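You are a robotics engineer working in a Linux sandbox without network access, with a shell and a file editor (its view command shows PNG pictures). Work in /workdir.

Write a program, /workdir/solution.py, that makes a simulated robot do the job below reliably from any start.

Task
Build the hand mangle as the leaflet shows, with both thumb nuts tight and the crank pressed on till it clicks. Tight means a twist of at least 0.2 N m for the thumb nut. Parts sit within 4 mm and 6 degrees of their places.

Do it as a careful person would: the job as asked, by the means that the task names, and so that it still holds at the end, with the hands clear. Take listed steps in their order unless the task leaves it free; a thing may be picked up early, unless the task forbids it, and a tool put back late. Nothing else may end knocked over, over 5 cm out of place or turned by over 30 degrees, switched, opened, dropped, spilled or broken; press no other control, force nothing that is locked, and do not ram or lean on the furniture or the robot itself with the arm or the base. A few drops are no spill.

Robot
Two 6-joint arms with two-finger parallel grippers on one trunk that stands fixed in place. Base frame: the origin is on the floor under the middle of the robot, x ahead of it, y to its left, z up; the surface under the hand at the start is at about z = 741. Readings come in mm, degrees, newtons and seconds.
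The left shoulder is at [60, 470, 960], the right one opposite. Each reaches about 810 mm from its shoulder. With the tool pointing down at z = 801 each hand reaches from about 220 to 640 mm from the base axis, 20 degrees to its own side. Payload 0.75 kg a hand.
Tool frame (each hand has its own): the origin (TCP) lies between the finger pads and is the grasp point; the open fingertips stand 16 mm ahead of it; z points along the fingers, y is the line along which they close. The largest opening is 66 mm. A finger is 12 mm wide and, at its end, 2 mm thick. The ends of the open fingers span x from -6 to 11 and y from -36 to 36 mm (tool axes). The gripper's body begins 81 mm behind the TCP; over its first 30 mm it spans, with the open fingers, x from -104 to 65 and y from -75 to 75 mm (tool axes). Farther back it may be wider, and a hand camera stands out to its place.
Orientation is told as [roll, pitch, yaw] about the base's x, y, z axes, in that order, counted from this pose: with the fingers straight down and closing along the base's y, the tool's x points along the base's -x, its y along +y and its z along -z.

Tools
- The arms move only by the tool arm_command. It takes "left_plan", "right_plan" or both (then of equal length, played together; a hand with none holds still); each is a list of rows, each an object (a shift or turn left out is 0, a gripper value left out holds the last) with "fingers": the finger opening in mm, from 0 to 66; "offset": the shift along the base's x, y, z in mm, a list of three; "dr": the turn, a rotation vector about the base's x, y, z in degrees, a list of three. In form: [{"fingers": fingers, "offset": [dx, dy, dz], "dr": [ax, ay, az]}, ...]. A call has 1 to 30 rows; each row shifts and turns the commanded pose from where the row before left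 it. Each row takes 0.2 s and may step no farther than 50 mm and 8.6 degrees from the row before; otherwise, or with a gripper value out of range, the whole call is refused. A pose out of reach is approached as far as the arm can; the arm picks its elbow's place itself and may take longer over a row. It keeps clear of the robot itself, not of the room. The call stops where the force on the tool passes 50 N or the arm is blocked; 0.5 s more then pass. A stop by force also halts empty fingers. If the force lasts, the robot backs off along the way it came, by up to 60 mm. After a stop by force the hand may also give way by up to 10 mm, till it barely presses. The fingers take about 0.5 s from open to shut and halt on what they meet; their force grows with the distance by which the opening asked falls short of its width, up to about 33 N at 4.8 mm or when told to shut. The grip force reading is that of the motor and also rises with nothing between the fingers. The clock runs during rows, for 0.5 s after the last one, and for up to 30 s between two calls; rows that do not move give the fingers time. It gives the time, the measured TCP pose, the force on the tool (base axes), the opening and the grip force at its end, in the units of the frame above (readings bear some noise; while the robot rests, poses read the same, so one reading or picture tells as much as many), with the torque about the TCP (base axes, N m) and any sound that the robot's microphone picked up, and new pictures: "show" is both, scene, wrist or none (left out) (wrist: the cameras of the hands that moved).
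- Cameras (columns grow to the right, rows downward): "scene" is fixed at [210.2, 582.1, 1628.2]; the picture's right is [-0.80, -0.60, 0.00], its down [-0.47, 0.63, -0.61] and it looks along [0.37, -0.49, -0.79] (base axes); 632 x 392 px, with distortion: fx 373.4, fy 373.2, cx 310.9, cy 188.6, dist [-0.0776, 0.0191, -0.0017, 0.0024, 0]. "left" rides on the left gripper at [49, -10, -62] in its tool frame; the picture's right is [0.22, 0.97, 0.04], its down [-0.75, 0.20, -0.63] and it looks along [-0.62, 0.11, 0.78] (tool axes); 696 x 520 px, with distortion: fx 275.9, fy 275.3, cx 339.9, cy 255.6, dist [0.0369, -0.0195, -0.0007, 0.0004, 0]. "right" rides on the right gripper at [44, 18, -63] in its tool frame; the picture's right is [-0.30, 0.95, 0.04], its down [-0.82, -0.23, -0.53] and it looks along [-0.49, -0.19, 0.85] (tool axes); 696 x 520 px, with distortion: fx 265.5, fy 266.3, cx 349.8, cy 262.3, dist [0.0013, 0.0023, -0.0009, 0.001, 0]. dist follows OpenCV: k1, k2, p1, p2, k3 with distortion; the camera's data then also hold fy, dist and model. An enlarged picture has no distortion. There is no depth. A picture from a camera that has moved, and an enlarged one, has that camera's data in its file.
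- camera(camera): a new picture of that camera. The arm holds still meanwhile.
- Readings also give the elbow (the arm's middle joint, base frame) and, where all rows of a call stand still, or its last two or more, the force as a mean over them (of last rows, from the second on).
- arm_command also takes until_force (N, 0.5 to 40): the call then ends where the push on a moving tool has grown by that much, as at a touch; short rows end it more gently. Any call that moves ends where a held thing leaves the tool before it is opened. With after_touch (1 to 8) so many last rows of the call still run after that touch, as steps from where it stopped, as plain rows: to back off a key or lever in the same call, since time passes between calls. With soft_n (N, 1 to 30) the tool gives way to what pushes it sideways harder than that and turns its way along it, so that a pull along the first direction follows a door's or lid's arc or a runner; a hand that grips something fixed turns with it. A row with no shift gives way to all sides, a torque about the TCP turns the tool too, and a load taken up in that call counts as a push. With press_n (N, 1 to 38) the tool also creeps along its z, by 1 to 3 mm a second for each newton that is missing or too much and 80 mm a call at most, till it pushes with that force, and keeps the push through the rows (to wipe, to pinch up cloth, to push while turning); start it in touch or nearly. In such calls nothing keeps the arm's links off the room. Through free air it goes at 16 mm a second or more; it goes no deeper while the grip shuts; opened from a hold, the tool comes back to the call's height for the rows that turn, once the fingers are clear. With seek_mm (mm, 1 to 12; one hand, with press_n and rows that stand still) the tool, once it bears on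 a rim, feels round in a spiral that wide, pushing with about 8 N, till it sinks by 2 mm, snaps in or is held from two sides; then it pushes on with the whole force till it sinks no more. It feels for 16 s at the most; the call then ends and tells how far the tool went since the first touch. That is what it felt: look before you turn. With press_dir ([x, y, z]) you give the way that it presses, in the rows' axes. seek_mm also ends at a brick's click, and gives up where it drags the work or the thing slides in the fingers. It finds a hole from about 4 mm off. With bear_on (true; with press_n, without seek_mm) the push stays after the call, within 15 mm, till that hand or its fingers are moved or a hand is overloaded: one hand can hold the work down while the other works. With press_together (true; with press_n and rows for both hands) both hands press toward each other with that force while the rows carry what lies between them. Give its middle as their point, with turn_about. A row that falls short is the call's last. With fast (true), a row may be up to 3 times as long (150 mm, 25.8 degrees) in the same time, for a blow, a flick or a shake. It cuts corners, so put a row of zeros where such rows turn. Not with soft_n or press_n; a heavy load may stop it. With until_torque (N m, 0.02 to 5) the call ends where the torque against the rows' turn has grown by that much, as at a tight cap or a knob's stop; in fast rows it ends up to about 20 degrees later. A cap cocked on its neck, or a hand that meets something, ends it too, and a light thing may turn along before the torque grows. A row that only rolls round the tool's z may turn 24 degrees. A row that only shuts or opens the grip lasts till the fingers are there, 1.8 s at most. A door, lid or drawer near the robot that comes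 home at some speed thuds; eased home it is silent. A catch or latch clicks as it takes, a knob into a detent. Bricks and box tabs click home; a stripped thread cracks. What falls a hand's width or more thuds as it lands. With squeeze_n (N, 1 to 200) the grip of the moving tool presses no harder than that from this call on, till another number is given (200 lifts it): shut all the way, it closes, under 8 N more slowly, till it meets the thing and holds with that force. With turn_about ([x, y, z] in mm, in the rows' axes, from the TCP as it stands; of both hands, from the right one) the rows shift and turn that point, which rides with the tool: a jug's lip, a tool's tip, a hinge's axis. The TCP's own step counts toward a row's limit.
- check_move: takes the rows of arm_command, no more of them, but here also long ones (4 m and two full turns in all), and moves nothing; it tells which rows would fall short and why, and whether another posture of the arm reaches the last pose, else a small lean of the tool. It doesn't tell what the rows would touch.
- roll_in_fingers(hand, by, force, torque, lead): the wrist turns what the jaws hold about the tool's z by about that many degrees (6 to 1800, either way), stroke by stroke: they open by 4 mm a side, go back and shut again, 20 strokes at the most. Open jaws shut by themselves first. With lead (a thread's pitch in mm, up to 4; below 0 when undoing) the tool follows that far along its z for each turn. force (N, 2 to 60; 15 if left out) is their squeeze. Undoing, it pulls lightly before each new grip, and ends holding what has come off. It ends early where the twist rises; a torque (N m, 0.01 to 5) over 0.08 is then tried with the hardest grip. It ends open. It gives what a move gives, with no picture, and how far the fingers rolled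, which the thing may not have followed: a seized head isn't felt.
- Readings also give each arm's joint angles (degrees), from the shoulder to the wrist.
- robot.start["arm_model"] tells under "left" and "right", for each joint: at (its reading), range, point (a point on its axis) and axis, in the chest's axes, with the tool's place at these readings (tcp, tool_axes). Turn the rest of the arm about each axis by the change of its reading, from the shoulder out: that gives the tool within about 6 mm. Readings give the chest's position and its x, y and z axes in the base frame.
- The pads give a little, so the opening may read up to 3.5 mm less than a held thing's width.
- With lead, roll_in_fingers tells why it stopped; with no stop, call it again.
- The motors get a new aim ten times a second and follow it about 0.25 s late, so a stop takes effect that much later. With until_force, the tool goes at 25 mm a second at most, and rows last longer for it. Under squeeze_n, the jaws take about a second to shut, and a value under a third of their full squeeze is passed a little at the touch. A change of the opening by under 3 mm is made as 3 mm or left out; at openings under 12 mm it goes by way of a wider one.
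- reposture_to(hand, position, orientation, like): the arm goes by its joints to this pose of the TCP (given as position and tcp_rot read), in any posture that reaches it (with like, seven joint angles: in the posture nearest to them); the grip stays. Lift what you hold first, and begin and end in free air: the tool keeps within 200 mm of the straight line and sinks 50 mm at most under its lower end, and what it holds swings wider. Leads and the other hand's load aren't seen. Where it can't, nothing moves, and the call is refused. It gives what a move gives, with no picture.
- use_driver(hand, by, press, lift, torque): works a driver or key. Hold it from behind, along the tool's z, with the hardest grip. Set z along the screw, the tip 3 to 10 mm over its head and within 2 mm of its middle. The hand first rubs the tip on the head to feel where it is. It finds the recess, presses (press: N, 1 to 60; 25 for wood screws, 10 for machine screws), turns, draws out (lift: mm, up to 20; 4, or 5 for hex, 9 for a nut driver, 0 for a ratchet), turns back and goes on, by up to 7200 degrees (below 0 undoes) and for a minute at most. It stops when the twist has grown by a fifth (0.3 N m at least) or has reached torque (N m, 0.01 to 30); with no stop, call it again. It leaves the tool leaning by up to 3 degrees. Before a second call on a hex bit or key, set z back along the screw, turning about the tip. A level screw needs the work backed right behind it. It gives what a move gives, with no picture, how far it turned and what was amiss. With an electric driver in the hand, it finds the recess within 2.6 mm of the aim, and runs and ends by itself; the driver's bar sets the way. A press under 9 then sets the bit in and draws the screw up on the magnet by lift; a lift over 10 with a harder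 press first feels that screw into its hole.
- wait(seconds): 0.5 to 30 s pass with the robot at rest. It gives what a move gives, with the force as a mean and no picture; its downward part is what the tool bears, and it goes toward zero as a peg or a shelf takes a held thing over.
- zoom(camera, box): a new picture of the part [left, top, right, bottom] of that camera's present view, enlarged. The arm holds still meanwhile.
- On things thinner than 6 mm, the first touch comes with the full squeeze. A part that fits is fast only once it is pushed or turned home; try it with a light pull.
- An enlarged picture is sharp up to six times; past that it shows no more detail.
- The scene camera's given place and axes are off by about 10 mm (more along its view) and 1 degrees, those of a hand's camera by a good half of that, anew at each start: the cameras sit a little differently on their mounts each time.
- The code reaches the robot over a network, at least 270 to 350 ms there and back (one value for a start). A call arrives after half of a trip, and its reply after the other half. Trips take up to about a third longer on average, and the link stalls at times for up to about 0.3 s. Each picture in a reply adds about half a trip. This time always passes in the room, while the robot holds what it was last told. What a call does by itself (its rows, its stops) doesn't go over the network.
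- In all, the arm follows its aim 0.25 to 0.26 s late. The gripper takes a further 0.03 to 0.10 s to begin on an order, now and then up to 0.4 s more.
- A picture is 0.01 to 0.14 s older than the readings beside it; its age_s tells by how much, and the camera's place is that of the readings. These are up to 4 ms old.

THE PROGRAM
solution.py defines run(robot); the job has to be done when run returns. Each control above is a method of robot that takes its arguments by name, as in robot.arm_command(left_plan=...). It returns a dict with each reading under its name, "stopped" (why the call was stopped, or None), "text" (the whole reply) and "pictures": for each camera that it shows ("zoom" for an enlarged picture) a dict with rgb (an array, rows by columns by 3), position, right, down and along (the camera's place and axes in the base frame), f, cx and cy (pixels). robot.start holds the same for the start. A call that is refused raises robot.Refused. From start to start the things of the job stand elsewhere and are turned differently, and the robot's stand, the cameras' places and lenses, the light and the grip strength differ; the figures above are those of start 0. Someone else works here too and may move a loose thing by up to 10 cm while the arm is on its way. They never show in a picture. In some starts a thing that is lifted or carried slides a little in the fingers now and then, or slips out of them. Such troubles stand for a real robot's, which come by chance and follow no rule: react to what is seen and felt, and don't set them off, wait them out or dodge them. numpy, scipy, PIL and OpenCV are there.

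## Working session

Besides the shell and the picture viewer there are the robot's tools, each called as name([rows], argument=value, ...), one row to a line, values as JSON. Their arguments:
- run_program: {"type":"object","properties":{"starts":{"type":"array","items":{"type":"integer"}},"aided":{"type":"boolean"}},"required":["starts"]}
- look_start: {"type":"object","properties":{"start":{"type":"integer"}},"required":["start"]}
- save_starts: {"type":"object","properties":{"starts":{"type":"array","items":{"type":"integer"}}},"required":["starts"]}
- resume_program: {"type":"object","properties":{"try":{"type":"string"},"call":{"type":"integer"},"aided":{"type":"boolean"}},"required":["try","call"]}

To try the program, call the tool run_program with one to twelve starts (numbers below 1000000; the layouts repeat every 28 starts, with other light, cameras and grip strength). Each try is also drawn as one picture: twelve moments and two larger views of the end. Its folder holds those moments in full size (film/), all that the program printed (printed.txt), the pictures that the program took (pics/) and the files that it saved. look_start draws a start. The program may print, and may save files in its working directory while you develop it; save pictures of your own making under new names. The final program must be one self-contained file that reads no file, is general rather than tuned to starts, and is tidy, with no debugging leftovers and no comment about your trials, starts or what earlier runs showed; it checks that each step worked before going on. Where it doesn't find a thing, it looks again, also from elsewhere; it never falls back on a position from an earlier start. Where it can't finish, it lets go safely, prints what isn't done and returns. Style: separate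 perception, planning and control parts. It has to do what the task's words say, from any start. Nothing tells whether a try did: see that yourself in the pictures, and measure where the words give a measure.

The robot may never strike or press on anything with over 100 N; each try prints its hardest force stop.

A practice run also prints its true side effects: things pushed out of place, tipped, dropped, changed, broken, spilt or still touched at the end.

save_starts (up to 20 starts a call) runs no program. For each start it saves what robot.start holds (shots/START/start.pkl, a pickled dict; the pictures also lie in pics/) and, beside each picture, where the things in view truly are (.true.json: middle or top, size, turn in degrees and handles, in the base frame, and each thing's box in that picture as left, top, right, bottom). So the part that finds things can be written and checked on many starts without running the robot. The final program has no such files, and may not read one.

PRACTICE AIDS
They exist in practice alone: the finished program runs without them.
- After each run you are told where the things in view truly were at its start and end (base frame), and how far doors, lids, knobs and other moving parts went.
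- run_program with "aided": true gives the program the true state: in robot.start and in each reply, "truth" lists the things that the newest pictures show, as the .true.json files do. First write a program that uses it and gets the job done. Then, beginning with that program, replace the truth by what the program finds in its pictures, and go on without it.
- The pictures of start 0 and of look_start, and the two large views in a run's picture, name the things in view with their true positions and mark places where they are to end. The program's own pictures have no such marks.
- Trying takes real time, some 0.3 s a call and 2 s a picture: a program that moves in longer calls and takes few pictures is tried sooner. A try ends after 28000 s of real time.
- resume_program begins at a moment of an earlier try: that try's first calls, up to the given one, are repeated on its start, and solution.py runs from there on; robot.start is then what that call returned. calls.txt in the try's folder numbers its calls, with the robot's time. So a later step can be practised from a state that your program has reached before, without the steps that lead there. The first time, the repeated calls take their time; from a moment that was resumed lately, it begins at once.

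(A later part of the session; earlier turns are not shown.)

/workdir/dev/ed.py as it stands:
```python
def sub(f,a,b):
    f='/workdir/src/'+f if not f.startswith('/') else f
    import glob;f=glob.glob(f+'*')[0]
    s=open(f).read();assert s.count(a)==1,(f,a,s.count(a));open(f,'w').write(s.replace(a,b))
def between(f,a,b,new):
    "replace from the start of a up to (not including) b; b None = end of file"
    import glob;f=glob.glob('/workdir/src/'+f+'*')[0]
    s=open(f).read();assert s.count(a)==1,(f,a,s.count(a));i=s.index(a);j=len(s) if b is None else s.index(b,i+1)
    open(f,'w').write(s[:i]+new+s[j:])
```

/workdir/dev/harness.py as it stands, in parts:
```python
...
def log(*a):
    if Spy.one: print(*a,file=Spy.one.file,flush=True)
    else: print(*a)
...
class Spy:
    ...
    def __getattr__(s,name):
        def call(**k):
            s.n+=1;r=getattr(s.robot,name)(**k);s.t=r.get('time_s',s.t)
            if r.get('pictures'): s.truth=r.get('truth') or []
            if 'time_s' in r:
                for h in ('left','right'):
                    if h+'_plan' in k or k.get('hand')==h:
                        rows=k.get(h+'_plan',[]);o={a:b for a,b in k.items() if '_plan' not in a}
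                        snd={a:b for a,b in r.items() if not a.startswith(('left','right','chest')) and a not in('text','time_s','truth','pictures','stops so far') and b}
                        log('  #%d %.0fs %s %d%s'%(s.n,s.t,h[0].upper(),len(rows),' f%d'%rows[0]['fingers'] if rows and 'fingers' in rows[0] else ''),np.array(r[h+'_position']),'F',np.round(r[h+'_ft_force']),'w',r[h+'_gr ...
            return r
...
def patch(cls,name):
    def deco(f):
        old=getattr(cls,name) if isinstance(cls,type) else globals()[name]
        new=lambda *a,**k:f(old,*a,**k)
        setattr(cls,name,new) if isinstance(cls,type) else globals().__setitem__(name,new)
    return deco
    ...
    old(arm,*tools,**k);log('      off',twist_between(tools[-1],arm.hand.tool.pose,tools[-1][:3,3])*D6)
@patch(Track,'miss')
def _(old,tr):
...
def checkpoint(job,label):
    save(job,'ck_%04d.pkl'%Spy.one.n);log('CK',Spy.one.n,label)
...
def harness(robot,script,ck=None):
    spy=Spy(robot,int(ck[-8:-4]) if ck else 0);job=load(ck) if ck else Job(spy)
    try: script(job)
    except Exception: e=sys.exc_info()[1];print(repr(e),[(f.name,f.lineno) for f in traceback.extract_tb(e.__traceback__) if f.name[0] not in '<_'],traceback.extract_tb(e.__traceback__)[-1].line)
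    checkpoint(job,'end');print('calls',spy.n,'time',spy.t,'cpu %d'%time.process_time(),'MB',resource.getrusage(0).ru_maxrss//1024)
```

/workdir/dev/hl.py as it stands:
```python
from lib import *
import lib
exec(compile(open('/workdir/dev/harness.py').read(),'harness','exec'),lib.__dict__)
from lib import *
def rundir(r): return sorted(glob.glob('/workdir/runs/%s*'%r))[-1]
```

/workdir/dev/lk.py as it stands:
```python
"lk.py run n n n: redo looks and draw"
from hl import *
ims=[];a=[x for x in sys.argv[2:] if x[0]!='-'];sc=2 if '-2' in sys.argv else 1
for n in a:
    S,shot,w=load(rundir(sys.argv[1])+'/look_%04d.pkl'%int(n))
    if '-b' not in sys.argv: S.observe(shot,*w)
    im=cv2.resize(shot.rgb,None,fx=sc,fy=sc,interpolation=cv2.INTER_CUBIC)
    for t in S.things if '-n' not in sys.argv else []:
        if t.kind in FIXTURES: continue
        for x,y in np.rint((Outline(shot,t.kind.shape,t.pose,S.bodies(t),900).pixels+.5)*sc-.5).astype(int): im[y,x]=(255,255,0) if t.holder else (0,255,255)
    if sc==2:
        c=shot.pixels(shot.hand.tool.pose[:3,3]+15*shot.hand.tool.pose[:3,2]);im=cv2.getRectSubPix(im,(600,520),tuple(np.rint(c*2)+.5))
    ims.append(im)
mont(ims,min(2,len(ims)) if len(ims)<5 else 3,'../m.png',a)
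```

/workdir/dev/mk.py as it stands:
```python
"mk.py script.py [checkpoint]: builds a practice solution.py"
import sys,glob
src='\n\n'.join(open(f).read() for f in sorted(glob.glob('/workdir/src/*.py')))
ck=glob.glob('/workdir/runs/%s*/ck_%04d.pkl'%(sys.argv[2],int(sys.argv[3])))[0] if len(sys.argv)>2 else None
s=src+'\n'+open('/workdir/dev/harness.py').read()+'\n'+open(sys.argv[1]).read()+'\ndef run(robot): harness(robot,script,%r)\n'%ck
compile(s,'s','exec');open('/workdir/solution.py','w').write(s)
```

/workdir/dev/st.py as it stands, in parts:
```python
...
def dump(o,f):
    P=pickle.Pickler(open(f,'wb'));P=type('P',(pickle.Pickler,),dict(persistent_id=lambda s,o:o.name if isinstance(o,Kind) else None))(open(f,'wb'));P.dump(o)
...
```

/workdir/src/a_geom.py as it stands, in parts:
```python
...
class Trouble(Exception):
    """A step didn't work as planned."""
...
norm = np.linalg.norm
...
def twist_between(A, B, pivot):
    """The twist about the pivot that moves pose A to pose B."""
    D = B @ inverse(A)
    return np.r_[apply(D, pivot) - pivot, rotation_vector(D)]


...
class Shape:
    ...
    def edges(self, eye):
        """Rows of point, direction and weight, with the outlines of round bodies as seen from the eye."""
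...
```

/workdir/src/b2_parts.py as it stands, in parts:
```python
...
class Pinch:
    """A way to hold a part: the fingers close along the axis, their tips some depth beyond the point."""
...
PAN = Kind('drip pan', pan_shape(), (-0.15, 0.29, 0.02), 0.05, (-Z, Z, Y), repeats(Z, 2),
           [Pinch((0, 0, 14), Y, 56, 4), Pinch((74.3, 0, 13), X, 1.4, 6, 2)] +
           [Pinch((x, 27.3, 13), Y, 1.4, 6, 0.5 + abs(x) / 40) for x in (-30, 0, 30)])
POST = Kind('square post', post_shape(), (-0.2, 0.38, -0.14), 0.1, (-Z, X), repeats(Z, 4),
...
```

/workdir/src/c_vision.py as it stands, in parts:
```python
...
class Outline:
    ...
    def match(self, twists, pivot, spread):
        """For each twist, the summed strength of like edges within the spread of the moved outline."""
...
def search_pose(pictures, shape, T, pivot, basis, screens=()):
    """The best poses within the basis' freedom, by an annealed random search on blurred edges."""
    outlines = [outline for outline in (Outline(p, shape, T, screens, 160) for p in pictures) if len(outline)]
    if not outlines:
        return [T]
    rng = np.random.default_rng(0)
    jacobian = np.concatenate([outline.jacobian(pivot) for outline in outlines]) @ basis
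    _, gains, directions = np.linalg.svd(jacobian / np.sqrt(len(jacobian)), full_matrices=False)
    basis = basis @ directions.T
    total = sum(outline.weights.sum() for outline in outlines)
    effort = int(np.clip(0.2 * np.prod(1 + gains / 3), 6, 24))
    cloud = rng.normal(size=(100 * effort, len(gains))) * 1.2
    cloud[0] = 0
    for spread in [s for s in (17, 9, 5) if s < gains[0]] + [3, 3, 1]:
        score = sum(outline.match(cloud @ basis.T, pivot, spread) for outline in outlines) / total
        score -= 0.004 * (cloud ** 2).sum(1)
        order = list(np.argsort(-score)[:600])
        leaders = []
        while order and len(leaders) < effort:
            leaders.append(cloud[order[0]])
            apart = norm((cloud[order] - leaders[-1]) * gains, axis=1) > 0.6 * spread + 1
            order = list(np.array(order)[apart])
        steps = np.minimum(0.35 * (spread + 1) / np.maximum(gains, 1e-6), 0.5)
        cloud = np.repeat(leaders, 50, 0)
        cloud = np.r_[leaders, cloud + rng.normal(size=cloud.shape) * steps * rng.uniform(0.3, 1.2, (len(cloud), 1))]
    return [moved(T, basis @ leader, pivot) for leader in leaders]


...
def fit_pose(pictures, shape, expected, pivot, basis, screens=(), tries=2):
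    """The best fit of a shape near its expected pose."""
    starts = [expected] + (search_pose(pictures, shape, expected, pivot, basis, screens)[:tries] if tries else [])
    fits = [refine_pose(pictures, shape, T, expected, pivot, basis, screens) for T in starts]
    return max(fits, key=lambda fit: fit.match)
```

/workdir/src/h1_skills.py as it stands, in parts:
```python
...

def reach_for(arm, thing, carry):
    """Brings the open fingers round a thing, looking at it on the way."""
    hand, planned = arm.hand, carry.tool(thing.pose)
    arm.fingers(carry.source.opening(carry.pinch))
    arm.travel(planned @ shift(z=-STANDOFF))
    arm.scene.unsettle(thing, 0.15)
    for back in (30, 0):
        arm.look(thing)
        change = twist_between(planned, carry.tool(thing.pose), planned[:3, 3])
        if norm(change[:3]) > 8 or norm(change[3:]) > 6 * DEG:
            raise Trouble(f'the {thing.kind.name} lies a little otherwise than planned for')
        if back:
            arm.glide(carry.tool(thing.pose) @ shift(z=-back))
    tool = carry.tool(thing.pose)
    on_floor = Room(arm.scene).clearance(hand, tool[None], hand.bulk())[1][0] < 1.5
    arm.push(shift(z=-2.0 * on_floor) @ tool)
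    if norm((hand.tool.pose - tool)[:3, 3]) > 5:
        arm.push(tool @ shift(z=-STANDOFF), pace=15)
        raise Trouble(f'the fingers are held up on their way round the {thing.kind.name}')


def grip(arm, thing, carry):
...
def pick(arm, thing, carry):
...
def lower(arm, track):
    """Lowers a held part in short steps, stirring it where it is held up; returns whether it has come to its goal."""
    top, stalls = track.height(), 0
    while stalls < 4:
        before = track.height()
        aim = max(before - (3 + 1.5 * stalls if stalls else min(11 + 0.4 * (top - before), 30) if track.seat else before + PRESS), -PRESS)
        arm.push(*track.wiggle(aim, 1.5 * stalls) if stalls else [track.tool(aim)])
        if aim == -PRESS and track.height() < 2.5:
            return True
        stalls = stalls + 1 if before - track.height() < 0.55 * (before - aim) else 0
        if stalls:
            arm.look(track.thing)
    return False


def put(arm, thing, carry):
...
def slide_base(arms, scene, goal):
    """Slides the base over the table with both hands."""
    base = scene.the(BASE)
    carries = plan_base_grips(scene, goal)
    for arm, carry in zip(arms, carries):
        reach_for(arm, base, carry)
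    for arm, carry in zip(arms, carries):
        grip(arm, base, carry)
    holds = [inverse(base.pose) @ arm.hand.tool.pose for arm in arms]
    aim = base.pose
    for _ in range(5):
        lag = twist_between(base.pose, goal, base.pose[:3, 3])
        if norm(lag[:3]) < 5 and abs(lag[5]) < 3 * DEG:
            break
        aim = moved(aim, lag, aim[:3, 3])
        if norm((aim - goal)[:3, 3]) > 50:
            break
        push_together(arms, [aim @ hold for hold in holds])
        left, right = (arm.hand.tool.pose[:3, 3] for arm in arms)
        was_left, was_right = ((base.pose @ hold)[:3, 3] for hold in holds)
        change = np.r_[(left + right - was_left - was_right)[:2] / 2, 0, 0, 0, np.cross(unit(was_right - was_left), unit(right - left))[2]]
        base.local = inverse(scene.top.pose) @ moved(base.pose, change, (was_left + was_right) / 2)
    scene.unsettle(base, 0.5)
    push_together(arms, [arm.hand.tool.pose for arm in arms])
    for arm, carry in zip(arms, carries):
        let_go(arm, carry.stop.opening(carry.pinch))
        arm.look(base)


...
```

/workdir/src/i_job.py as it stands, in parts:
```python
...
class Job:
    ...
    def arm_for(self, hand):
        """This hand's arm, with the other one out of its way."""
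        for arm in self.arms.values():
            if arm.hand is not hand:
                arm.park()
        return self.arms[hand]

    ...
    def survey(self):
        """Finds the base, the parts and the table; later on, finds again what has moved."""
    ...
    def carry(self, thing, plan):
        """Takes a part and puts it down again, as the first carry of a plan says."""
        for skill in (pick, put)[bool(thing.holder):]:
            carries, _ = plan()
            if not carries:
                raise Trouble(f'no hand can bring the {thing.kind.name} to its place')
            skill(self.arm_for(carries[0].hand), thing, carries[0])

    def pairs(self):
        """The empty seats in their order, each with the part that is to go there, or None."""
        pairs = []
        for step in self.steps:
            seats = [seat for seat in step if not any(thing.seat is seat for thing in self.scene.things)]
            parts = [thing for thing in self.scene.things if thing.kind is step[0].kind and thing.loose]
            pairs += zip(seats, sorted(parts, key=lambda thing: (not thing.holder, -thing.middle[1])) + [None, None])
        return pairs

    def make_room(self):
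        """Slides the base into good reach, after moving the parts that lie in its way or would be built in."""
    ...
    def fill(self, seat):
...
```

resume_program(try="017_start2", call=36, aided=true)

```text
start 2: the program ran to its end; ended at 370 s after 154 calls; force stops 0; side effects: mangle drip is still touched; picture: runs/018_start2/film.png
truly, at the start (base frame, mm): mangle base middle [539.0, -49.0, 789.0], turned -99.0 degrees; drip pan middle [596.0, 171.0, 757.0], turned 175.0 degrees; feed shelf middle [367.0, 31.0, 748.0], turned 154.0 degrees; top bar middle [512.0, 233.0, 754.0], turned 176.0 degrees; long axle roller middle [529.0, 393.0, 769.0], turned 85.0 degrees; short axle roller middle [521.0, 318.0, 769.0], turned 85.0 degrees; square post middle [552.0, -264.0, 844.0], turned 88.0 degrees; beech bearing middle [681.0, -395.0, 757.0], turned -162.0 degrees; red bearing middle [463.0, -319.0, 769.0], turned 58.0 degrees; black bearing middle [469.0, -234.0, 758.0], turned 104.0 degrees; pressure spring middle [360.0, -325.0, 761.0], turned 144.0 degrees; thick washer middle [366.0, -383.0, 757.0], turned -93.0 degrees; square post middle [548.0, -315.0, 844.0], turned 79.0 degrees; beech bearing middle [418.0, -577.0, 757.0], turned 28.0 degrees; red bearing middle [328.0, -127.0, 763.0], turned 148.0 degrees; black bearing middle [398.0, -110.0, 752.0], turned -167.0 degrees
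truly, at the end (base frame, mm): mangle base middle [462.0, -22.0, 789.0], turned -87.0 degrees; drip pan middle [467.0, -24.0, 785.0], turned 93.0 degrees; feed shelf middle [498.0, 495.0, 748.0], turned 179.0 degrees; top bar middle [512.0, 233.0, 754.0], turned 176.0 degrees; long axle roller middle [529.0, 393.0, 769.0], turned 85.0 degrees; short axle roller middle [521.0, 318.0, 769.0], turned 85.0 degrees; square post middle [552.0, -264.0, 844.0], turned 88.0 degrees; beech bearing middle [312.0, -33.0, 757.0], turned -180.0 degrees; red bearing middle [463.0, -319.0, 769.0], turned 58.0 degrees; black bearing middle [469.0, -234.0, 758.0], turned 104.0 degrees; pressure spring middle [360.0, -325.0, 761.0], turned 144.0 degrees; thick washer middle [366.0, -383.0, 757.0], turned -93.0 degrees; square post middle [548.0, -315.0, 844.0], turned 79.0 degrees; beech bearing middle [418.0, -577.0, 757.0], turned 28.0 degrees; red bearing middle [328.0, -127.0, 763.0], turned 148.0 degrees; black bearing middle [368.0, 498.0, 752.0], turned 0.0 degrees
Trouble('the drip pan is held up 3 mm short of its place') [('harness', 2483), ('script', 2491), ('fill', 2390), ('carry', 2345), ('put', 2240)] raise (Trouble if seat else Lost)(f'the {thing.kind.name} is held up {height:.0f} mm short of its place')
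calls 190 time 369.4 cpu 29 MB 204
```

```bash
cd /workdir/dev; cat > lg.sh <<'E'
# lg.sh run [from] [to]: compact log
f=$(ls -d /workdir/runs/$1* | tail -1)/log.txt
python - $f ${2:-0} ${3:-99999} <<'P'
import sys,re
n=None;s=open(sys.argv[1]).read().replace('\n      off',' off')
for l in s.split('\n'):
    m=re.match(r'\s*(?:#|CK )(\d+)',l)
    if m: n=int(m[1])
    if n is None or int(sys.argv[2])<=n<=int(sys.argv[3]): print(re.sub(r'(\d)\.(?=[ \]])',r'\1',re.sub(r'\[ ','[',re.sub(r' +',' ',l))).replace(' ]',']').replace('-0 ','0 ').replace('-0]','0]'))
P
E
bash lg.sh 018 42 | cut -c1-170
```

```text
 #43 88s R 20 [392.3 -147.4 1064.4] F [3 5 1] w 66.0 
 #45 92s R 12 [437.2 -7.2 1033.4] F [-10 -9 -3] w 66.0 
 #47 95s R 6 [557.5 -173.4 1094.4] F [1 0 -4] w 66.0 
 #49 98s R 7 [513.9 -234.2 1033.4] F [0 0 2] w 66.0 
 #51 101s R 6 [390.7 -271.7 1042.5] F [6 1 1] w 66.0 
 #53 108s R 29 [338.9 -347.6 1081.1] F [-3 -4 -3] w 66.0 
 #55 112s R 12 [273.7 -509 1100.6] F [6 -1 4] w 66.0 
 #56 116s L 13 [499.9 469.6 1062.6] F [-10 -1 -4] w 66.0 
 #58 119s L 8 [491.3 141.1 1030.1] F [-8 8 -2] w 66.0 
 #60 121s L 3 [372.2 119.7 1025.8] F [4 -5 0] w 66.0 
 #62 125s L 14 [351.2 5.8 1024.4] F [5 -9 1] w 66.0 
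 #64 129s L 11 [396 130.3 1068.7] F [0 0 1] w 66.0 
 #66 132s L 10 [480.9 188.7 1099.8] F [-5 1 -2] w 66.0 
 #68 136s L 11 [298.5 423.9 1119.5] F [4 1 2] w 66.0 
 #70 140s L 8 [279.8 483.7 1102.2] F [0 0 -2] w 66.0 
CK 70 survey
CK 70 beech
PICK beech right pinch (0, -36, 23) skew [0 12] lean 7/7 from [689.9 -403.8 738.9] to [314 -42 742.5] table cpu 6
 #71 145s R 1 f48 [273.2 -508.9 1100.5] F [5 0 2] w 48.0 
 #72 149s R 15 [654.2 -366.3 848.8] F [-13 -2 0] w 48.0 
 #73 look 0.2s base 71/429 d1.2,0.1 e(3,5,-2) | beech 89/278 d0.6,0.4 e(5,5,-2)
 #74 152s R 4 [665.1 -366 804.1] F [-13 -3 1] w 48.0 off [0.4 1.4 0.1 0 -0.1 -0.2]
 #75 look 0.2s base 71/366 d0.3,0.1 e(3,5,-2) | beech 88/363 d0.2,0.2 e(5,5,-2)
 #76 154s R 5 [671.5 -369.1 775.8] F [-12 -2 3] w 48.0 off [-0.2 -0.3 0.7 -0.1 0 -0.1]
 #77 156s R 1 f0 [672.5 -369.3 775.2] F [-4 -1 2] w 31.5 
 #78 158s R 4 [671.8 -371.7 806.3] F [3 1 -5] w 31.5 off [-0.6 -2.1 -2 -0.4 0.1 0.3]
 #79 look 0.3s base 67/176 d0.3,0.0 e(3,5,-2) | beech* 80/398 d0.8,0.4 e(5,5,-1) | crank 87/88 d0.8,0.4
PUT beech right pinch (0, -36, 23) skew [0 0] lean 14/14 from [690.4 -405.6 771.2] to [314 -42 742.3] table cpu 8
 #80 164s R 19 [314.2 -4.7 811.6] F [0 1 2] w 31.5 
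 #81 look 0.2s base 74/476 d1.3,0.2 e(2,5,-1) | beech* 80/399 d0.1,0.2 e(3,5,-1) | shelf 87/169 d1.2,1.2 | red 94/100 d1.1,0.5
 #82 167s R 6 [315.4 -6.5 777.2] F [0 2 6] w 31.5 off [0.5 0.1 1.6 0 -0.5 0]
 #83 168s R 1 [315.4 -7.1 777.2] F [4 11 -3] w 31.5 
 #84 169s R 1 f44 [315.7 -8.3 776.6] F [4 12 -4] w 44.4 
 #85 171s R 6 [302.8 0.3 833.5] F [1 1 -5] w 44.4 off [-0.1 -1 -2.2 0.2 0 0.2]
 #86 look 0.2s base 76/492 d0.5,0.1 e(2,5,-1) | beech 84/303 d2.5,0.3 e(3,4,-0) | shelf 87/265 d0.4,0.3
CK 86 black
 #87 177s R 15 [272.8 -507.6 1098.8] F [3 -1 2] w 44.4 
PICK black left pinch (0, -36, 13) skew [0 0] lean 29/30 from [403.1 -119.9 738.5] to [370 518 742.5] table cpu 9
 #88 178s L 1 f44 [279.9 484.1 1103.1] F [-1 0 -4] w 44.1 
 #89 182s L 15 [388 -41.3 832.7] F [-6 7 1] w 44.1 
 #90 look 0.3s base 80/314 d1.3,0.1 e(3,5,-1) | black 89/252 d2.3,0.3 e(2,4,-3) | shelf 78/292 d0.9,0.5 | red 93/411 d1.5,0.7 | beech 75/39 d0.6,0.1
 #91 185s L 3 [398.7 -56.8 796] F [-6 7 3] w 44.1 off [2.8 3 0.1 -0.1 0.1 0.1]
 #92 look 0.3s base 89/174 d0.9,0.1 e(3,5,-1) | black 87/331 d0.8,0.3 e(1,4,-2) | shelf 78/241 d0.9,0.2 | red 88/556 d0.6,0.2
 #93 188s L 5 [402 -72.8 772.1] F [-7 9 2] w 44.1 off [2.8 1 1.7 -0.2 0.1 0.3]
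 #94 189s L 1 f0 [401.6 -73 772] F [-6 9 3] w 29.1 
 #95 190s L 4 [401.5 -74.5 808.3] F [3 -6 -6] w 29.1 off [1 -1.3 3.1 -0.4 0 0.1]
 #96 look 0.3s base 90/257 d0.9,0.1 e(3,5,-1) | black* 81/275 d1.1,1.5 e(3,5,-2) | shelf 80/153 d0.6,0.1 | red 89/422 d0.7,0.1
PUT black left pinch (0, -36, 13) skew [0 0] lean 29/30 from [405.3 -120.6 774.4] to [370 518 742.6] table cpu 11
 #97 199s L 29 [357 470.6 797.2] F [1 0 3] w 29.1 
 #98 look 0.1s black* 92/275 d0.1,0.1 e(1,6,-5) | long 54/49 d1.5,0.1
 #99 201s L 6 [354.8 473.6 758.2] F [-2 0 3] w 29.1 off [-1.5 0.1 -2.1 0 0.4 -0.2]
 #100 202s L 1 [354.9 473.8 758.1] F [-1 0 11] w 29.1 
 #101 204s L 1 f44 [353.8 474.3 756.1] F [2 -1 3] w 44.1 
 #102 206s L 6 [356.3 442 805.9] F [-1 0 -5] w 44.1 off [0.9 1.2 -2.7 0.1 -0.1 0.2]
 #103 look 0.1s black 86/269 d6.6,1.3 e(1,5,-3) | long 56/59 d1.5,0.1
CK 103 crank
 #104 212s L 12 [277.2 483 1099.5] F [1 0 -4] w 44.1 
PICK crank right pinch (18, 0, -28) skew [-20 0] lean 9/11 from [650 -504.3 751.5] to [340.5 -579.8 755.1] table cpu 14
 #105 214s R 1 f32 [271.8 -507.3 1098.2] F [5 0 3] w 32.4 
 #106 218s R 16 [657.5 -496.4 834.6] F [-14 0 1] w 32.4 
 #107 look 0.2s crank 72>76/259 d0.6,0.9 
 #108 220s R 4 [657.1 -489.4 788.7] F [2 -1 3] w 32.4 off [-2.1 0 1 -0.1 -0.1 -0.3]
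 #109 look 0.3s crank 75>76/322 d0.8,0.3 
 #110 223s R 5 [666.4 -485.7 761.2] F [-6 0 2] w 32.4 off [3.3 -0.2 4.5 -0.2 -0.9 0.1]
 #111 224s R 1 f0 [666.1 -485.4 760.2] F [-1 0 2] w 6.3 
 #112 226s R 5 [666 -486.1 794.4] F [14 0 -4] w 6.3 off [-0.1 -0.4 1.2 -0.1 0.1 0.1]
 #113 look 0.6s crank* 76>80/244 d7.9,21.3 
PUT crank right pinch (18, 0, -28) skew [0 0] lean 11/15 from [644.6 -497.6 793.2] to [490.2 -586.5 755.1] table cpu 15
 #114 230s R 5 [503 -561.1 790.3] F [8 -4 -4] w 6.3 
 #115 look 0.1s crank* 82/229 d2.3,3.5 | beech 93/169 d0.4,0.2
 #116 232s R 5 [501.7 -563.1 761.1] F [-8 2 6] w 6.3 off [-0.1 -0.1 2.4 -0.1 -0.4 0.1]
 #117 233s R 1 [499.7 -561.6 760.8] F [9 -3 -3] w 6.3 
 #118 235s R 1 f20 [499.3 -561.7 760.8] F [6 -2 -4] w 20.4 
 #119 237s R 6 [497.7 -575.5 820.3] F [0 1 -4] w 20.4 off [-2.6 1.2 0.3 0 0 0.3]
 #120 look 0.3s crank 79>81/280 d4.2,2.5 | beech 91/197 d0.4,0.1
CK 120 shelf
 #121 242s R 12 [273.8 -508.5 1098.8] F [4 0 2] w 20.4 
PICK shelf left pinch (0, 0, 8) skew [0 0] lean 7/7 from [368.7 35.4 739.1] to [496 504 742.9] table cpu 17
 #122 243s L 1 f62 [276.7 482.2 1100.6] F [1 -1 -3] w 62.1 
 #123 247s L 14 [375.4 27.2 845.2] F [-8 9 0] w 62.1 
 #124 look 0.4s base 67/505 d2.0,0.1 e(3,5,-1) | shelf 77>77/289 d1.1,0.2 e(2,5,-1) | beech 83/456 d1.5,0.3
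 #125 249s L 4 [374.9 28.2 797.9] F [1 -1 2] w 62.1 off [2.4 -0.5 0.1 -0.1 0.1 0.1]
 #126 look 0.2s base 76/494 d0.4,0.1 e(3,5,-1) | shelf 81/324 d0.3,0.1 e(2,5,-1) | beech 82/275 d0.4,0.1
 #127 252s L 5 [370 29.6 766.7] F [0 0 3] w 62.1 off [0.9 -0.4 -1.5 0 0.1 -0.4]
 #128 254s L 1 f0 [369.7 30.2 764.5] F [7 -8 8] w 47.1 
 #129 256s L 4 [369 30.1 795.1] F [1 -2 -5] w 47.1 off [-0.3 -0.1 -2.6 -0.1 0.2 -0.1]
 #130 look 0.3s base 71/478 d0.4,0.0 e(3,6,-1) | shelf* 86/294 d0.2,0.3 e(3,5,-1) | beech 74/330 d0.3,0.0
PUT shelf left pinch (0, 0, 8) skew [0 0] lean 8/7 from [368.7 35.9 770.2] to [496 504 742.8] table cpu 18
 #131 261s L 14 [499.6 498 794.9] F [-6 -2 1] w 47.1 
 #132 look 0.1s shelf* 84/295 d0.2,0.2 e(2,7,-7) | long 85/96 d1.2,0.1
 #133 263s L 5 [502.7 496.5 762.7] F [-6 0 2] w 47.1 off [1.6 -0.7 0.1 0 -0.1 0]
 #134 264s L 1 [503.9 496.2 762.9] F [-7 -1 2] w 47.1 
 #135 266s L 1 f62 [505.5 494.9 763.3] F [-8 0 2] w 62.1 
 #136 268s L 6 [512 493.8 822.5] F [0 0 -5] w 62.1 off [1.1 -1.5 -0.2 0 0.2 0.4]
 #137 look 0.4s shelf 56>81/297 d8.4,1.9 e(2,6,-5) | long 89/138 d0.6,0.2
 #138 270s L 1 f47 [512.1 493.3 823.3] F [0 0 -5] w 48.0 
 #139 276s L 25 [526.9 76.8 856.9] F [-10 10 -1] w 48.0 
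 #140 look 0.4s base 77>78/545 d2.0,0.2 e(2,6,-1)
 #141 279s L 4 [537.6 76.8 813.8] F [-10 7 1] w 48.0 off [-0.3 1.4 0.2 0.1 0.1 0]
 #142 look 0.5s base 75>76/584 d0.5,0.2 e(2,8,-1) | pan 75/233 d4.3,1.5
 #143 282s L 5 [545.7 72.5 784.5] F [-11 9 2] w 48.0 off [-0.1 -2.2 -0.1 -0.1 -0.1 -0.1]
 #144 283s R 1 f47 [272.4 -508.5 1098.8] F [4 -1 3] w 47.4 
 #145 288s R 23 [492.5 -157.6 862.2] F [-7 -4 1] w 47.4 
 #146 look 0.4s base 71>71/540 d3.5,0.2 e(3,6,-1) | black 84/158 d0.6,0.2
 #147 291s R 4 [507.9 -161.6 814.2] F [-7 -5 1] w 47.4 off [0.9 0.1 -0.3 -0.3 -0.2 0]
 #148 look 0.5s base 78>78/643 d0.3,0.2 e(3,6,-1) | post 77/83 d0.7,0.7 | black 86/95 d0.2,0.2
 #149 294s R 5 [514.9 -162.6 784.2] F [-7 -6 2] w 47.4 off [0.7 -0.4 -1.3 -0.2 -0.1 0.1]
 #150 295s L 1 f0 [546.9 74.2 784.2] F [3 -3 6] w 33.9 
 #151 297s R 1 f0 [515.4 -162.7 784.1] F [-1 0 1] w 33.9 
 #152 302s L 17 [444.3 102.8 781.6] F [11 -12 -6] w 33.9 
 #152 302s R 17 [462.2 -139.2 782.3] F [8 8 -3] w 33.9 
 #153 303s L 2 [443.9 102.7 781.3] F [-12 11 5] w 33.9 
 #153 303s R 2 [461.9 -139.2 782.3] F [3 5 5] w 33.9 
 #154 304s L 1 f47 [445.1 102.8 780.5] F [-6 6 2] w 47.7 
 #155 306s L 6 [427.8 102.8 837] F [7 -7 -3] w 47.7 off [0.4 0.9 -2.3 0.2 0.3 0]
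 #156 look 0.5s base 76>76/543 d0.9,0.3 e(2,6,-1)
 #157 309s R 1 f47 [461.7 -140.5 781.2] F [2 1 3] w 47.7 
 #158 311s R 6 [447.1 -143.5 838.1] F [8 6 -3] w 47.7 off [0.1 -3.2 -2.3 0 -0.1 -0.1]
 #159 look 0.5s base 73>73/582 d1.5,0.1 e(3,5,-1) | red 84/242 d0.5,0.1 | black 88/279 d0.8,0.3
CK 159 room
CK 159 pan
 #160 318s R 24 [273 -506.1 1102.1] F [4 0 3] w 47.7 
PICK pan left pinch (0, 27.3, 13) skew [0 0] lean 13/15 from [595.7 169.6 744.8] to [469.7 -16.7 751.7] seat cpu 22
 #161 319s L 1 f15 [426.4 103.8 837.1] F [8 -8 -2] w 15.9 
 #162 321s L 4 [567 145.3 842.4] F [-10 8 0] w 15.9 
 #163 look 0.2s base 77/294 d2.7,0.1 e(3,5,-1) | pan 88/411 d7.7,0.9 e(-0,5,-4)
 #164 323s L 4 [579.7 149 796.3] F [-10 6 2] w 15.9 off [-0.3 -1.5 -0.3 0 0.3 0.1]
 #165 look 0.2s base 88/109 d1.6,0.1 e(4,5,-1) | pan 85/456 d0.5,0.0 e(1,5,-4) | bar 92/344 d2.5,0.9
 #166 326s L 5 [589.7 148.5 768.1] F [-10 6 6] w 15.9 off [1.5 -2.4 3.4 -0.5 -0.4 -0.1]
 #167 327s L 1 f0 [590.6 148.7 768.1] F [-8 5 4] w 2.1 
 #168 329s L 5 [591.8 147.8 800.9] F [8 -5 -5] w 2.1 off [1.7 -0.3 -0.4 -0.2 -0.4 -0.1]
 #169 look 0.5s base 76/112 d1.8,0.2 e(4,5,-1) | pan* 71>81/418 d3.4,1.5 e(-4,5,-2) | bar 88/180 d0.9,0.1
PUT pan left pinch (0, 27.3, 13) skew [0 0] lean 15/15 from [597.5 171.4 778.6] to [470.9 -16.9 751.7] seat cpu 23
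 #170 337s L 30 [532.6 39.1 916.1] F [-9 8 -2] w 2.1 
 #171 340s L 8 [506.4 15.9 833.8] F [-12 11 -1] w 2.1 
 #172 look 0.4s base 78>78/435 d2.6,0.1 e(3,6,-1) | pan* 82/426 d4.5,2.5 e(2,14,-4)
 #173 342s L 4 [438.8 -20 807.1] F [1 -2 2] w 2.1 
 #174 look 0.8s base 77>77/276 d1.7,0.1 e(3,6,-1) | pan* 78>82/426 d0.8,0.3 e(3,14,-3)
 #175 345s L 2 [441.9 -22.1 795] F [-11 11 1] w 2.1 off [-0.4 -2 -0.1 -0.1 0 -0.3]
 #176 look 0.9s base 76>77/319 d0.3,0.0 e(3,6,-1) | pan* 79>81/431 d0.7,0.3 e(3,13,-3)
 miss 3.3 h 5.0 [0.1 -3.1 0 -0.1 0.3 -0.3]
 #177 348s L 1 [441.3 -19.4 791.6] F [10 -10 -4] w 2.1 off [-0.6 0 -3.1 0.4 0.3 -0.1]
 #178 look 0.5s base 80/337 d0.1,0.1 e(3,6,-1) | pan* 79>81/424 d0.9,0.3 e(3,12,-2)
 miss 1.5 h 2.2 [-0.8 -1 0 0.3 0.5 0]
 #179 350s L 1 [441.3 -17.6 793.8] F [12 -13 -4] w 2.1 off [-0.9 0.7 -0.5 0.1 0 -0.2]
 #180 look 0.9s base 71>71/389 d0.2,0.1 e(3,6,-1) | pan* 79>81/423 d0.7,0.3 e(3,11,-2)
 miss 0.8 h 4.6 [-0.7 0 0 0 0.2 -0.1]
 #181 353s L 2 [443.2 -18.2 787.2] F [-6 6 6] w 2.1 off [0.5 -0.7 4.5 -0.4 -0.2 -0.5]
 #182 354s L 1 [443.8 -19.1 787] F [-3 2 5] w 2.1 off [1 -1.6 6.9 -0.6 -0.2 -0.3]
 #183 look 0.5s base 72/364 d0.3,0.1 e(3,6,-1) | pan* 77>79/417 d1.3,0.3 e(3,10,-2)
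 #184 358s L 10 [443.6 -19 787.2] F [-9 10 3] w 2.1 off [0.9 -2.7 4.8 -0.6 -0.1 -0.1]
 #185 look 0.5s base 72/366 d0.1,0.1 e(3,6,-1) | pan* 79>81/417 d1.4,0.4 e(3,7,-2)
 #186 362s L 10 [443.8 -17.9 786.9] F [-11 11 4] w 2.1 off [1.3 -2.9 5.8 -0.6 -0.3 0.2]
 #187 look 0.2s base 75/351 d0.2,0.1 e(3,6,-1) | pan* 80/414 d0.8,0.1 e(3,7,-2)
 #188 367s L 18 [443.7 -17.6 786.1] F [-11 10 4] w 2.1 off [1.3 -3.3 6.8 -0.5 -0.2 0.1]
 #189 look 0.5s base 73/366 d0.1,0.0 e(3,6,-1) | pan* 79>81/409 d0.7,0.9 e(3,6,-1)
 #190 369s L 3 [442.1 -14.5 805.8] F [2 -1 -5] w 2.1 off [0.3 -0.7 -0.3 -0.1 0.2 0]
CK 190 end
```

```bash
cd /workdir/dev; python lk.py 018 165 169 172 189 >/dev/null
```

```text
(no output)
```

View /workdir/m.png

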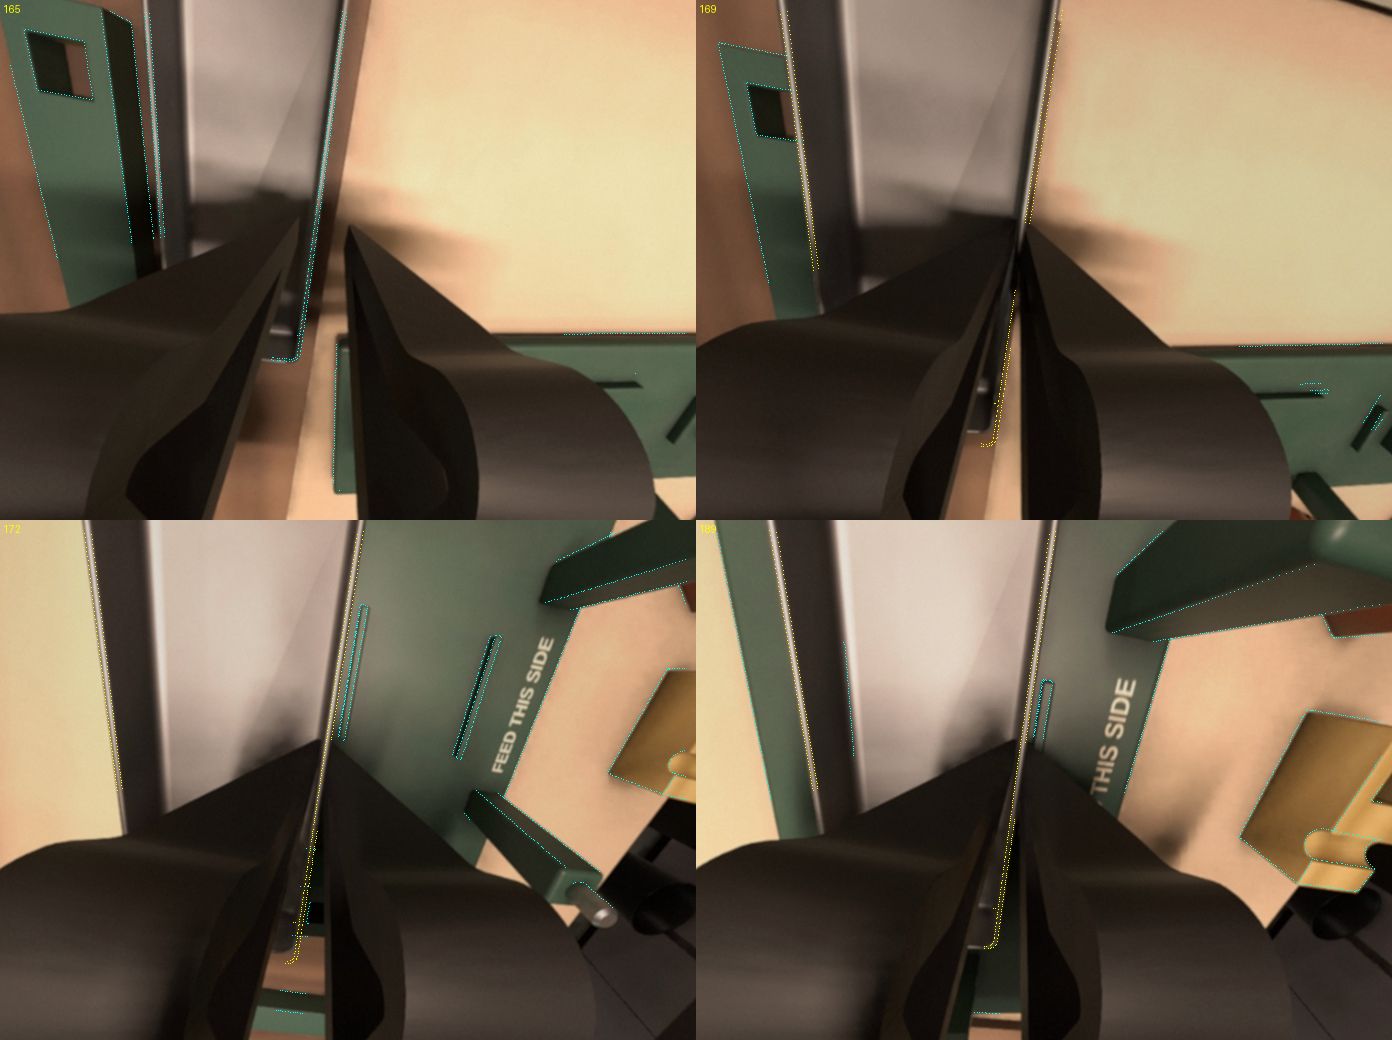

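```bash
cd /workdir/dev; python - <<'E'
from ed import *
sub('b2','''           [Pinch((0, 0, 14), Y, 56, 4), Pinch((74.3, 0, 13), X, 1.4, 6, 2)] +
           [Pinch((x, 27.3, 13), Y, 1.4, 6, 0.5 + abs(x) / 40) for x in (-30, 0, 30)])''','''           [Pinch((0, 0, 14), Y, 56, 4), Pinch((74.3, 0, 12), X, 2, 4, 2.5)])''')
sub('c_vision','''    basis = basis @ directions.T
''','''    if gains[0] < 1.5:
        return []
    basis, gains = basis @ directions[gains >= 1.5].T, gains[gains >= 1.5]
''')
sub('c_vision','''    if not outlines:
        return [T]
''','''    if not outlines:
        return []
''')
sub('c_vision','''"""The best poses within the basis' freedom, by an annealed random search on blurred edges."""''','''"""The best poses within the basis' freedom, as far as that shows, by an annealed random search on blurred edges."""''')
sub('c_vision','''    return max(fits, key=lambda fit: fit.match)''','''    to_state = np.linalg.pinv(basis, 1e-6)
    return max(fits, key=lambda fit: fit.match - 0.003 * norm(to_state @ twist_between(expected, fit.pose, pivot)) ** 2)''')
sub('/workdir/dev/harness.py',"            if r.get('pictures'):","            with open('calls.pkl','ab') as f: pickle.dump((s.n,name,k,{a:b if a!='pictures' else {c:{x:y for x,y in d.items() if x!='rgb'} for c,d in b.items()} for a,b in r.items()}),f)\n            if r.get('pictures'):")
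sub('/workdir/dev/harness.py',"@patch(Track,'miss')","""@patch(Servo,'learn')
def _(old,sv,q):
    with open('calls.pkl','ab') as f: pickle.dump((Spy.one.n,'learn',dict(mass=sv.state[-1]),{}),f)
    old(sv,q)
@patch(Servo,'carry')
def _(old,sv,m):
    with open('calls.pkl','ab') as f: pickle.dump((Spy.one.n,'carry',dict(mass=m),{}),f)
    old(sv,m)
@patch(Track,'miss')""")
E
cat > x2.py <<'E'
STOP='long axle roller'
def script(job):
    Job.recover=lambda s,t:1/0
    if not job.scene.things:
        job.survey();checkpoint(job,'survey')
    if not hasattr(job,'roomed') and not any(t.seat for t in job.scene.things) and ROOM: job.make_room()
    job.roomed=1
    for seat,_ in job.pairs():
        if seat.kind.name==STOP: break
        job.fill(seat)
ROOM=0
E
sed -i "s/^STOP=.*/STOP='thumb nut'/" x2.py; python mk.py x2.py 018 159
```

```text
(no output)
```

resume_program(try="018_start2", call=159, aided=true)

```text
start 2: the program ran to its end; ended at 322 s after 4 calls; force stops 0; side effects: none; picture: runs/019_start2/film.png
truly, at the start (base frame, mm): mangle base middle [539.0, -49.0, 789.0], turned -99.0 degrees; drip pan middle [596.0, 171.0, 757.0], turned 175.0 degrees; feed shelf middle [367.0, 31.0, 748.0], turned 154.0 degrees; top bar middle [512.0, 233.0, 754.0], turned 176.0 degrees; long axle roller middle [529.0, 393.0, 769.0], turned 85.0 degrees; short axle roller middle [521.0, 318.0, 769.0], turned 85.0 degrees; square post middle [552.0, -264.0, 844.0], turned 88.0 degrees; beech bearing middle [681.0, -395.0, 757.0], turned -162.0 degrees; red bearing middle [463.0, -319.0, 769.0], turned 58.0 degrees; black bearing middle [469.0, -234.0, 758.0], turned 104.0 degrees; pressure spring middle [360.0, -325.0, 761.0],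 turned 144.0 degrees; thick washer middle [366.0, -383.0, 757.0], turned -93.0 degrees; square post middle [548.0, -315.0, 844.0], turned 79.0 degrees; beech bearing middle [418.0, -577.0, 757.0], turned 28.0 degrees; red bearing middle [328.0, -127.0, 763.0], turned 148.0 degrees; black bearing middle [398.0, -110.0, 752.0], turned -167.0 degrees
truly, at the end (base frame, mm): mangle base middle [462.0, -22.0, 789.0], turned -87.0 degrees; drip pan middle [596.0, 171.0, 757.0], turned 175.0 degrees; feed shelf middle [498.0, 495.0, 748.0], turned 179.0 degrees; top bar middle [512.0, 233.0, 754.0], turned 176.0 degrees; long axle roller middle [529.0, 393.0, 769.0], turned 85.0 degrees; short axle roller middle [521.0, 318.0, 769.0], turned 85.0 degrees; square post middle [552.0, -264.0, 844.0], turned 88.0 degrees; beech bearing middle [312.0, -33.0, 757.0], turned -180.0 degrees; red bearing middle [463.0, -319.0, 769.0], turned 58.0 degrees; black bearing middle [469.0, -234.0, 758.0], turned 104.0 degrees; pressure spring middle [360.0, -325.0, 761.0], turned 144.0 degrees; thick washer middle [366.0, -383.0, 757.0], turned -93.0 degrees; square post middle [548.0, -315.0, 844.0], turned 79.0 degrees; beech bearing middle [418.0, -577.0, 757.0], turned 28.0 degrees; red bearing middle [328.0, -127.0, 763.0], turned 148.0 degrees; black bearing middle [368.0, 498.0, 752.0], turned 0.0 degrees
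Trouble('the drip pan lies a little otherwise than planned for') [('harness', 2494), ('script', 2507), ('fill', 2392), ('carry', 2347), ('pick', 2149), ('reach_for', 2121)] raise Trouble(f'the {thing.kind.name} lies a little otherwise than planned for')
calls 163 time 321.6 cpu 1 MB 126
```

```bash
cd /workdir/dev; python - <<'E'
from ed import *
sub('h1',"""looking at it on the way.\"\"\"""","""looking at it on the way; returns False if it lies otherwise than planned for.\"\"\"""")
sub('h1',"            raise Trouble(f'the {thing.kind.name} lies a little otherwise than planned for')","            return False")
sub('h1',"""on their way round the {thing.kind.name}')
""","""on their way round the {thing.kind.name}')
    return True
""")
sub('h1',"""    reach_for(arm, thing, carry)
    grip""","""    if not reach_for(arm, thing, carry):
        return
    grip""")
sub('h1',"""    for arm, carry in zip(arms, carries):
        reach_for(arm, base, carry)
""","""    if not all(reach_for(arm, base, carry) for arm, carry in zip(arms, carries)):
        raise Trouble('the base has been moved')
""")
between('i_job',"        for skill in (pick","    def pairs",'''        for _ in range(5):
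            carries, _ = plan()
            if not carries:
                break
            if thing.holder:
                return put(self.arm_for(thing.holder), thing, carries[0])
            pick(self.arm_for(carries[0].hand), thing, carries[0])
        raise Trouble(f'no hand can bring the {thing.kind.name} to its place')

''')
E
python mk.py x2.py 018 159
```

```text
(no output)
```

resume_program(try="018_start2", call=159, aided=true)

```text
start 2: the program ran to its end; ended at 451 s after 80 calls; force stops 0; side effects: mangle post1 is still touched; picture: runs/020_start2/film.png
truly, at the start (base frame, mm): mangle base middle [539.0, -49.0, 789.0], turned -99.0 degrees; drip pan middle [596.0, 171.0, 757.0], turned 175.0 degrees; feed shelf middle [367.0, 31.0, 748.0], turned 154.0 degrees; top bar middle [512.0, 233.0, 754.0], turned 176.0 degrees; long axle roller middle [529.0, 393.0, 769.0], turned 85.0 degrees; short axle roller middle [521.0, 318.0, 769.0], turned 85.0 degrees; square post middle [552.0, -264.0, 844.0], turned 88.0 degrees; beech bearing middle [681.0, -395.0, 757.0], turned -162.0 degrees; red bearing middle [463.0, -319.0, 769.0], turned 58.0 degrees; black bearing middle [469.0, -234.0, 758.0], turned 104.0 degrees; pressure spring middle [360.0, -325.0, 761.0], turned 144.0 degrees; thick washer middle [366.0, -383.0, 757.0], turned -93.0 degrees; square post middle [548.0, -315.0, 844.0], turned 79.0 degrees; beech bearing middle [418.0, -577.0, 757.0], turned 28.0 degrees; red bearing middle [328.0, -127.0, 763.0], turned 148.0 degrees; black bearing middle [398.0, -110.0, 752.0], turned -167.0 degrees
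truly, at the end (base frame, mm): mangle base middle [462.0, -22.0, 789.0], turned -87.0 degrees; drip pan middle [466.0, -22.0, 763.0], turned 93.0 degrees; feed shelf middle [498.0, 495.0, 748.0], turned 179.0 degrees; top bar middle [512.0, 233.0, 754.0], turned 176.0 degrees; long axle roller middle [529.0, 393.0, 769.0], turned 85.0 degrees; short axle roller middle [521.0, 318.0, 769.0], turned 85.0 degrees; square post middle [489.0, 96.0, 850.0], turned -177.0 degrees; red bearing middle [463.0, -319.0, 769.0], turned 58.0 degrees; black bearing middle [469.0, -234.0, 758.0], turned 104.0 degrees; pressure spring middle [360.0, -325.0, 761.0], turned 144.0 degrees; thick washer middle [366.0, -383.0, 757.0], turned -93.0 degrees; square post middle [502.0, -138.0, 899.0], turned 5.0 degrees; beech bearing middle [418.0, -577.0, 757.0], turned 28.0 degrees; red bearing middle [328.0, -127.0, 763.0], turned 148.0 degrees; black bearing middle [368.0, 498.0, 752.0], turned 0.0 degrees; pressure spring middle [301.0, -222.0, 761.0], turned 103.0 degrees
Trouble('the square post is held up 30 mm short of its place') [('harness', 2499), ('script', 2512), ('fill', 2397), ('carry', 2350), ('put', 2244)] raise (Trouble if seat else Lost)(f'the {thing.kind.name} is held up {height:.0f} mm short of its place')
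calls 239 time 451.1 cpu 14 MB 162
```

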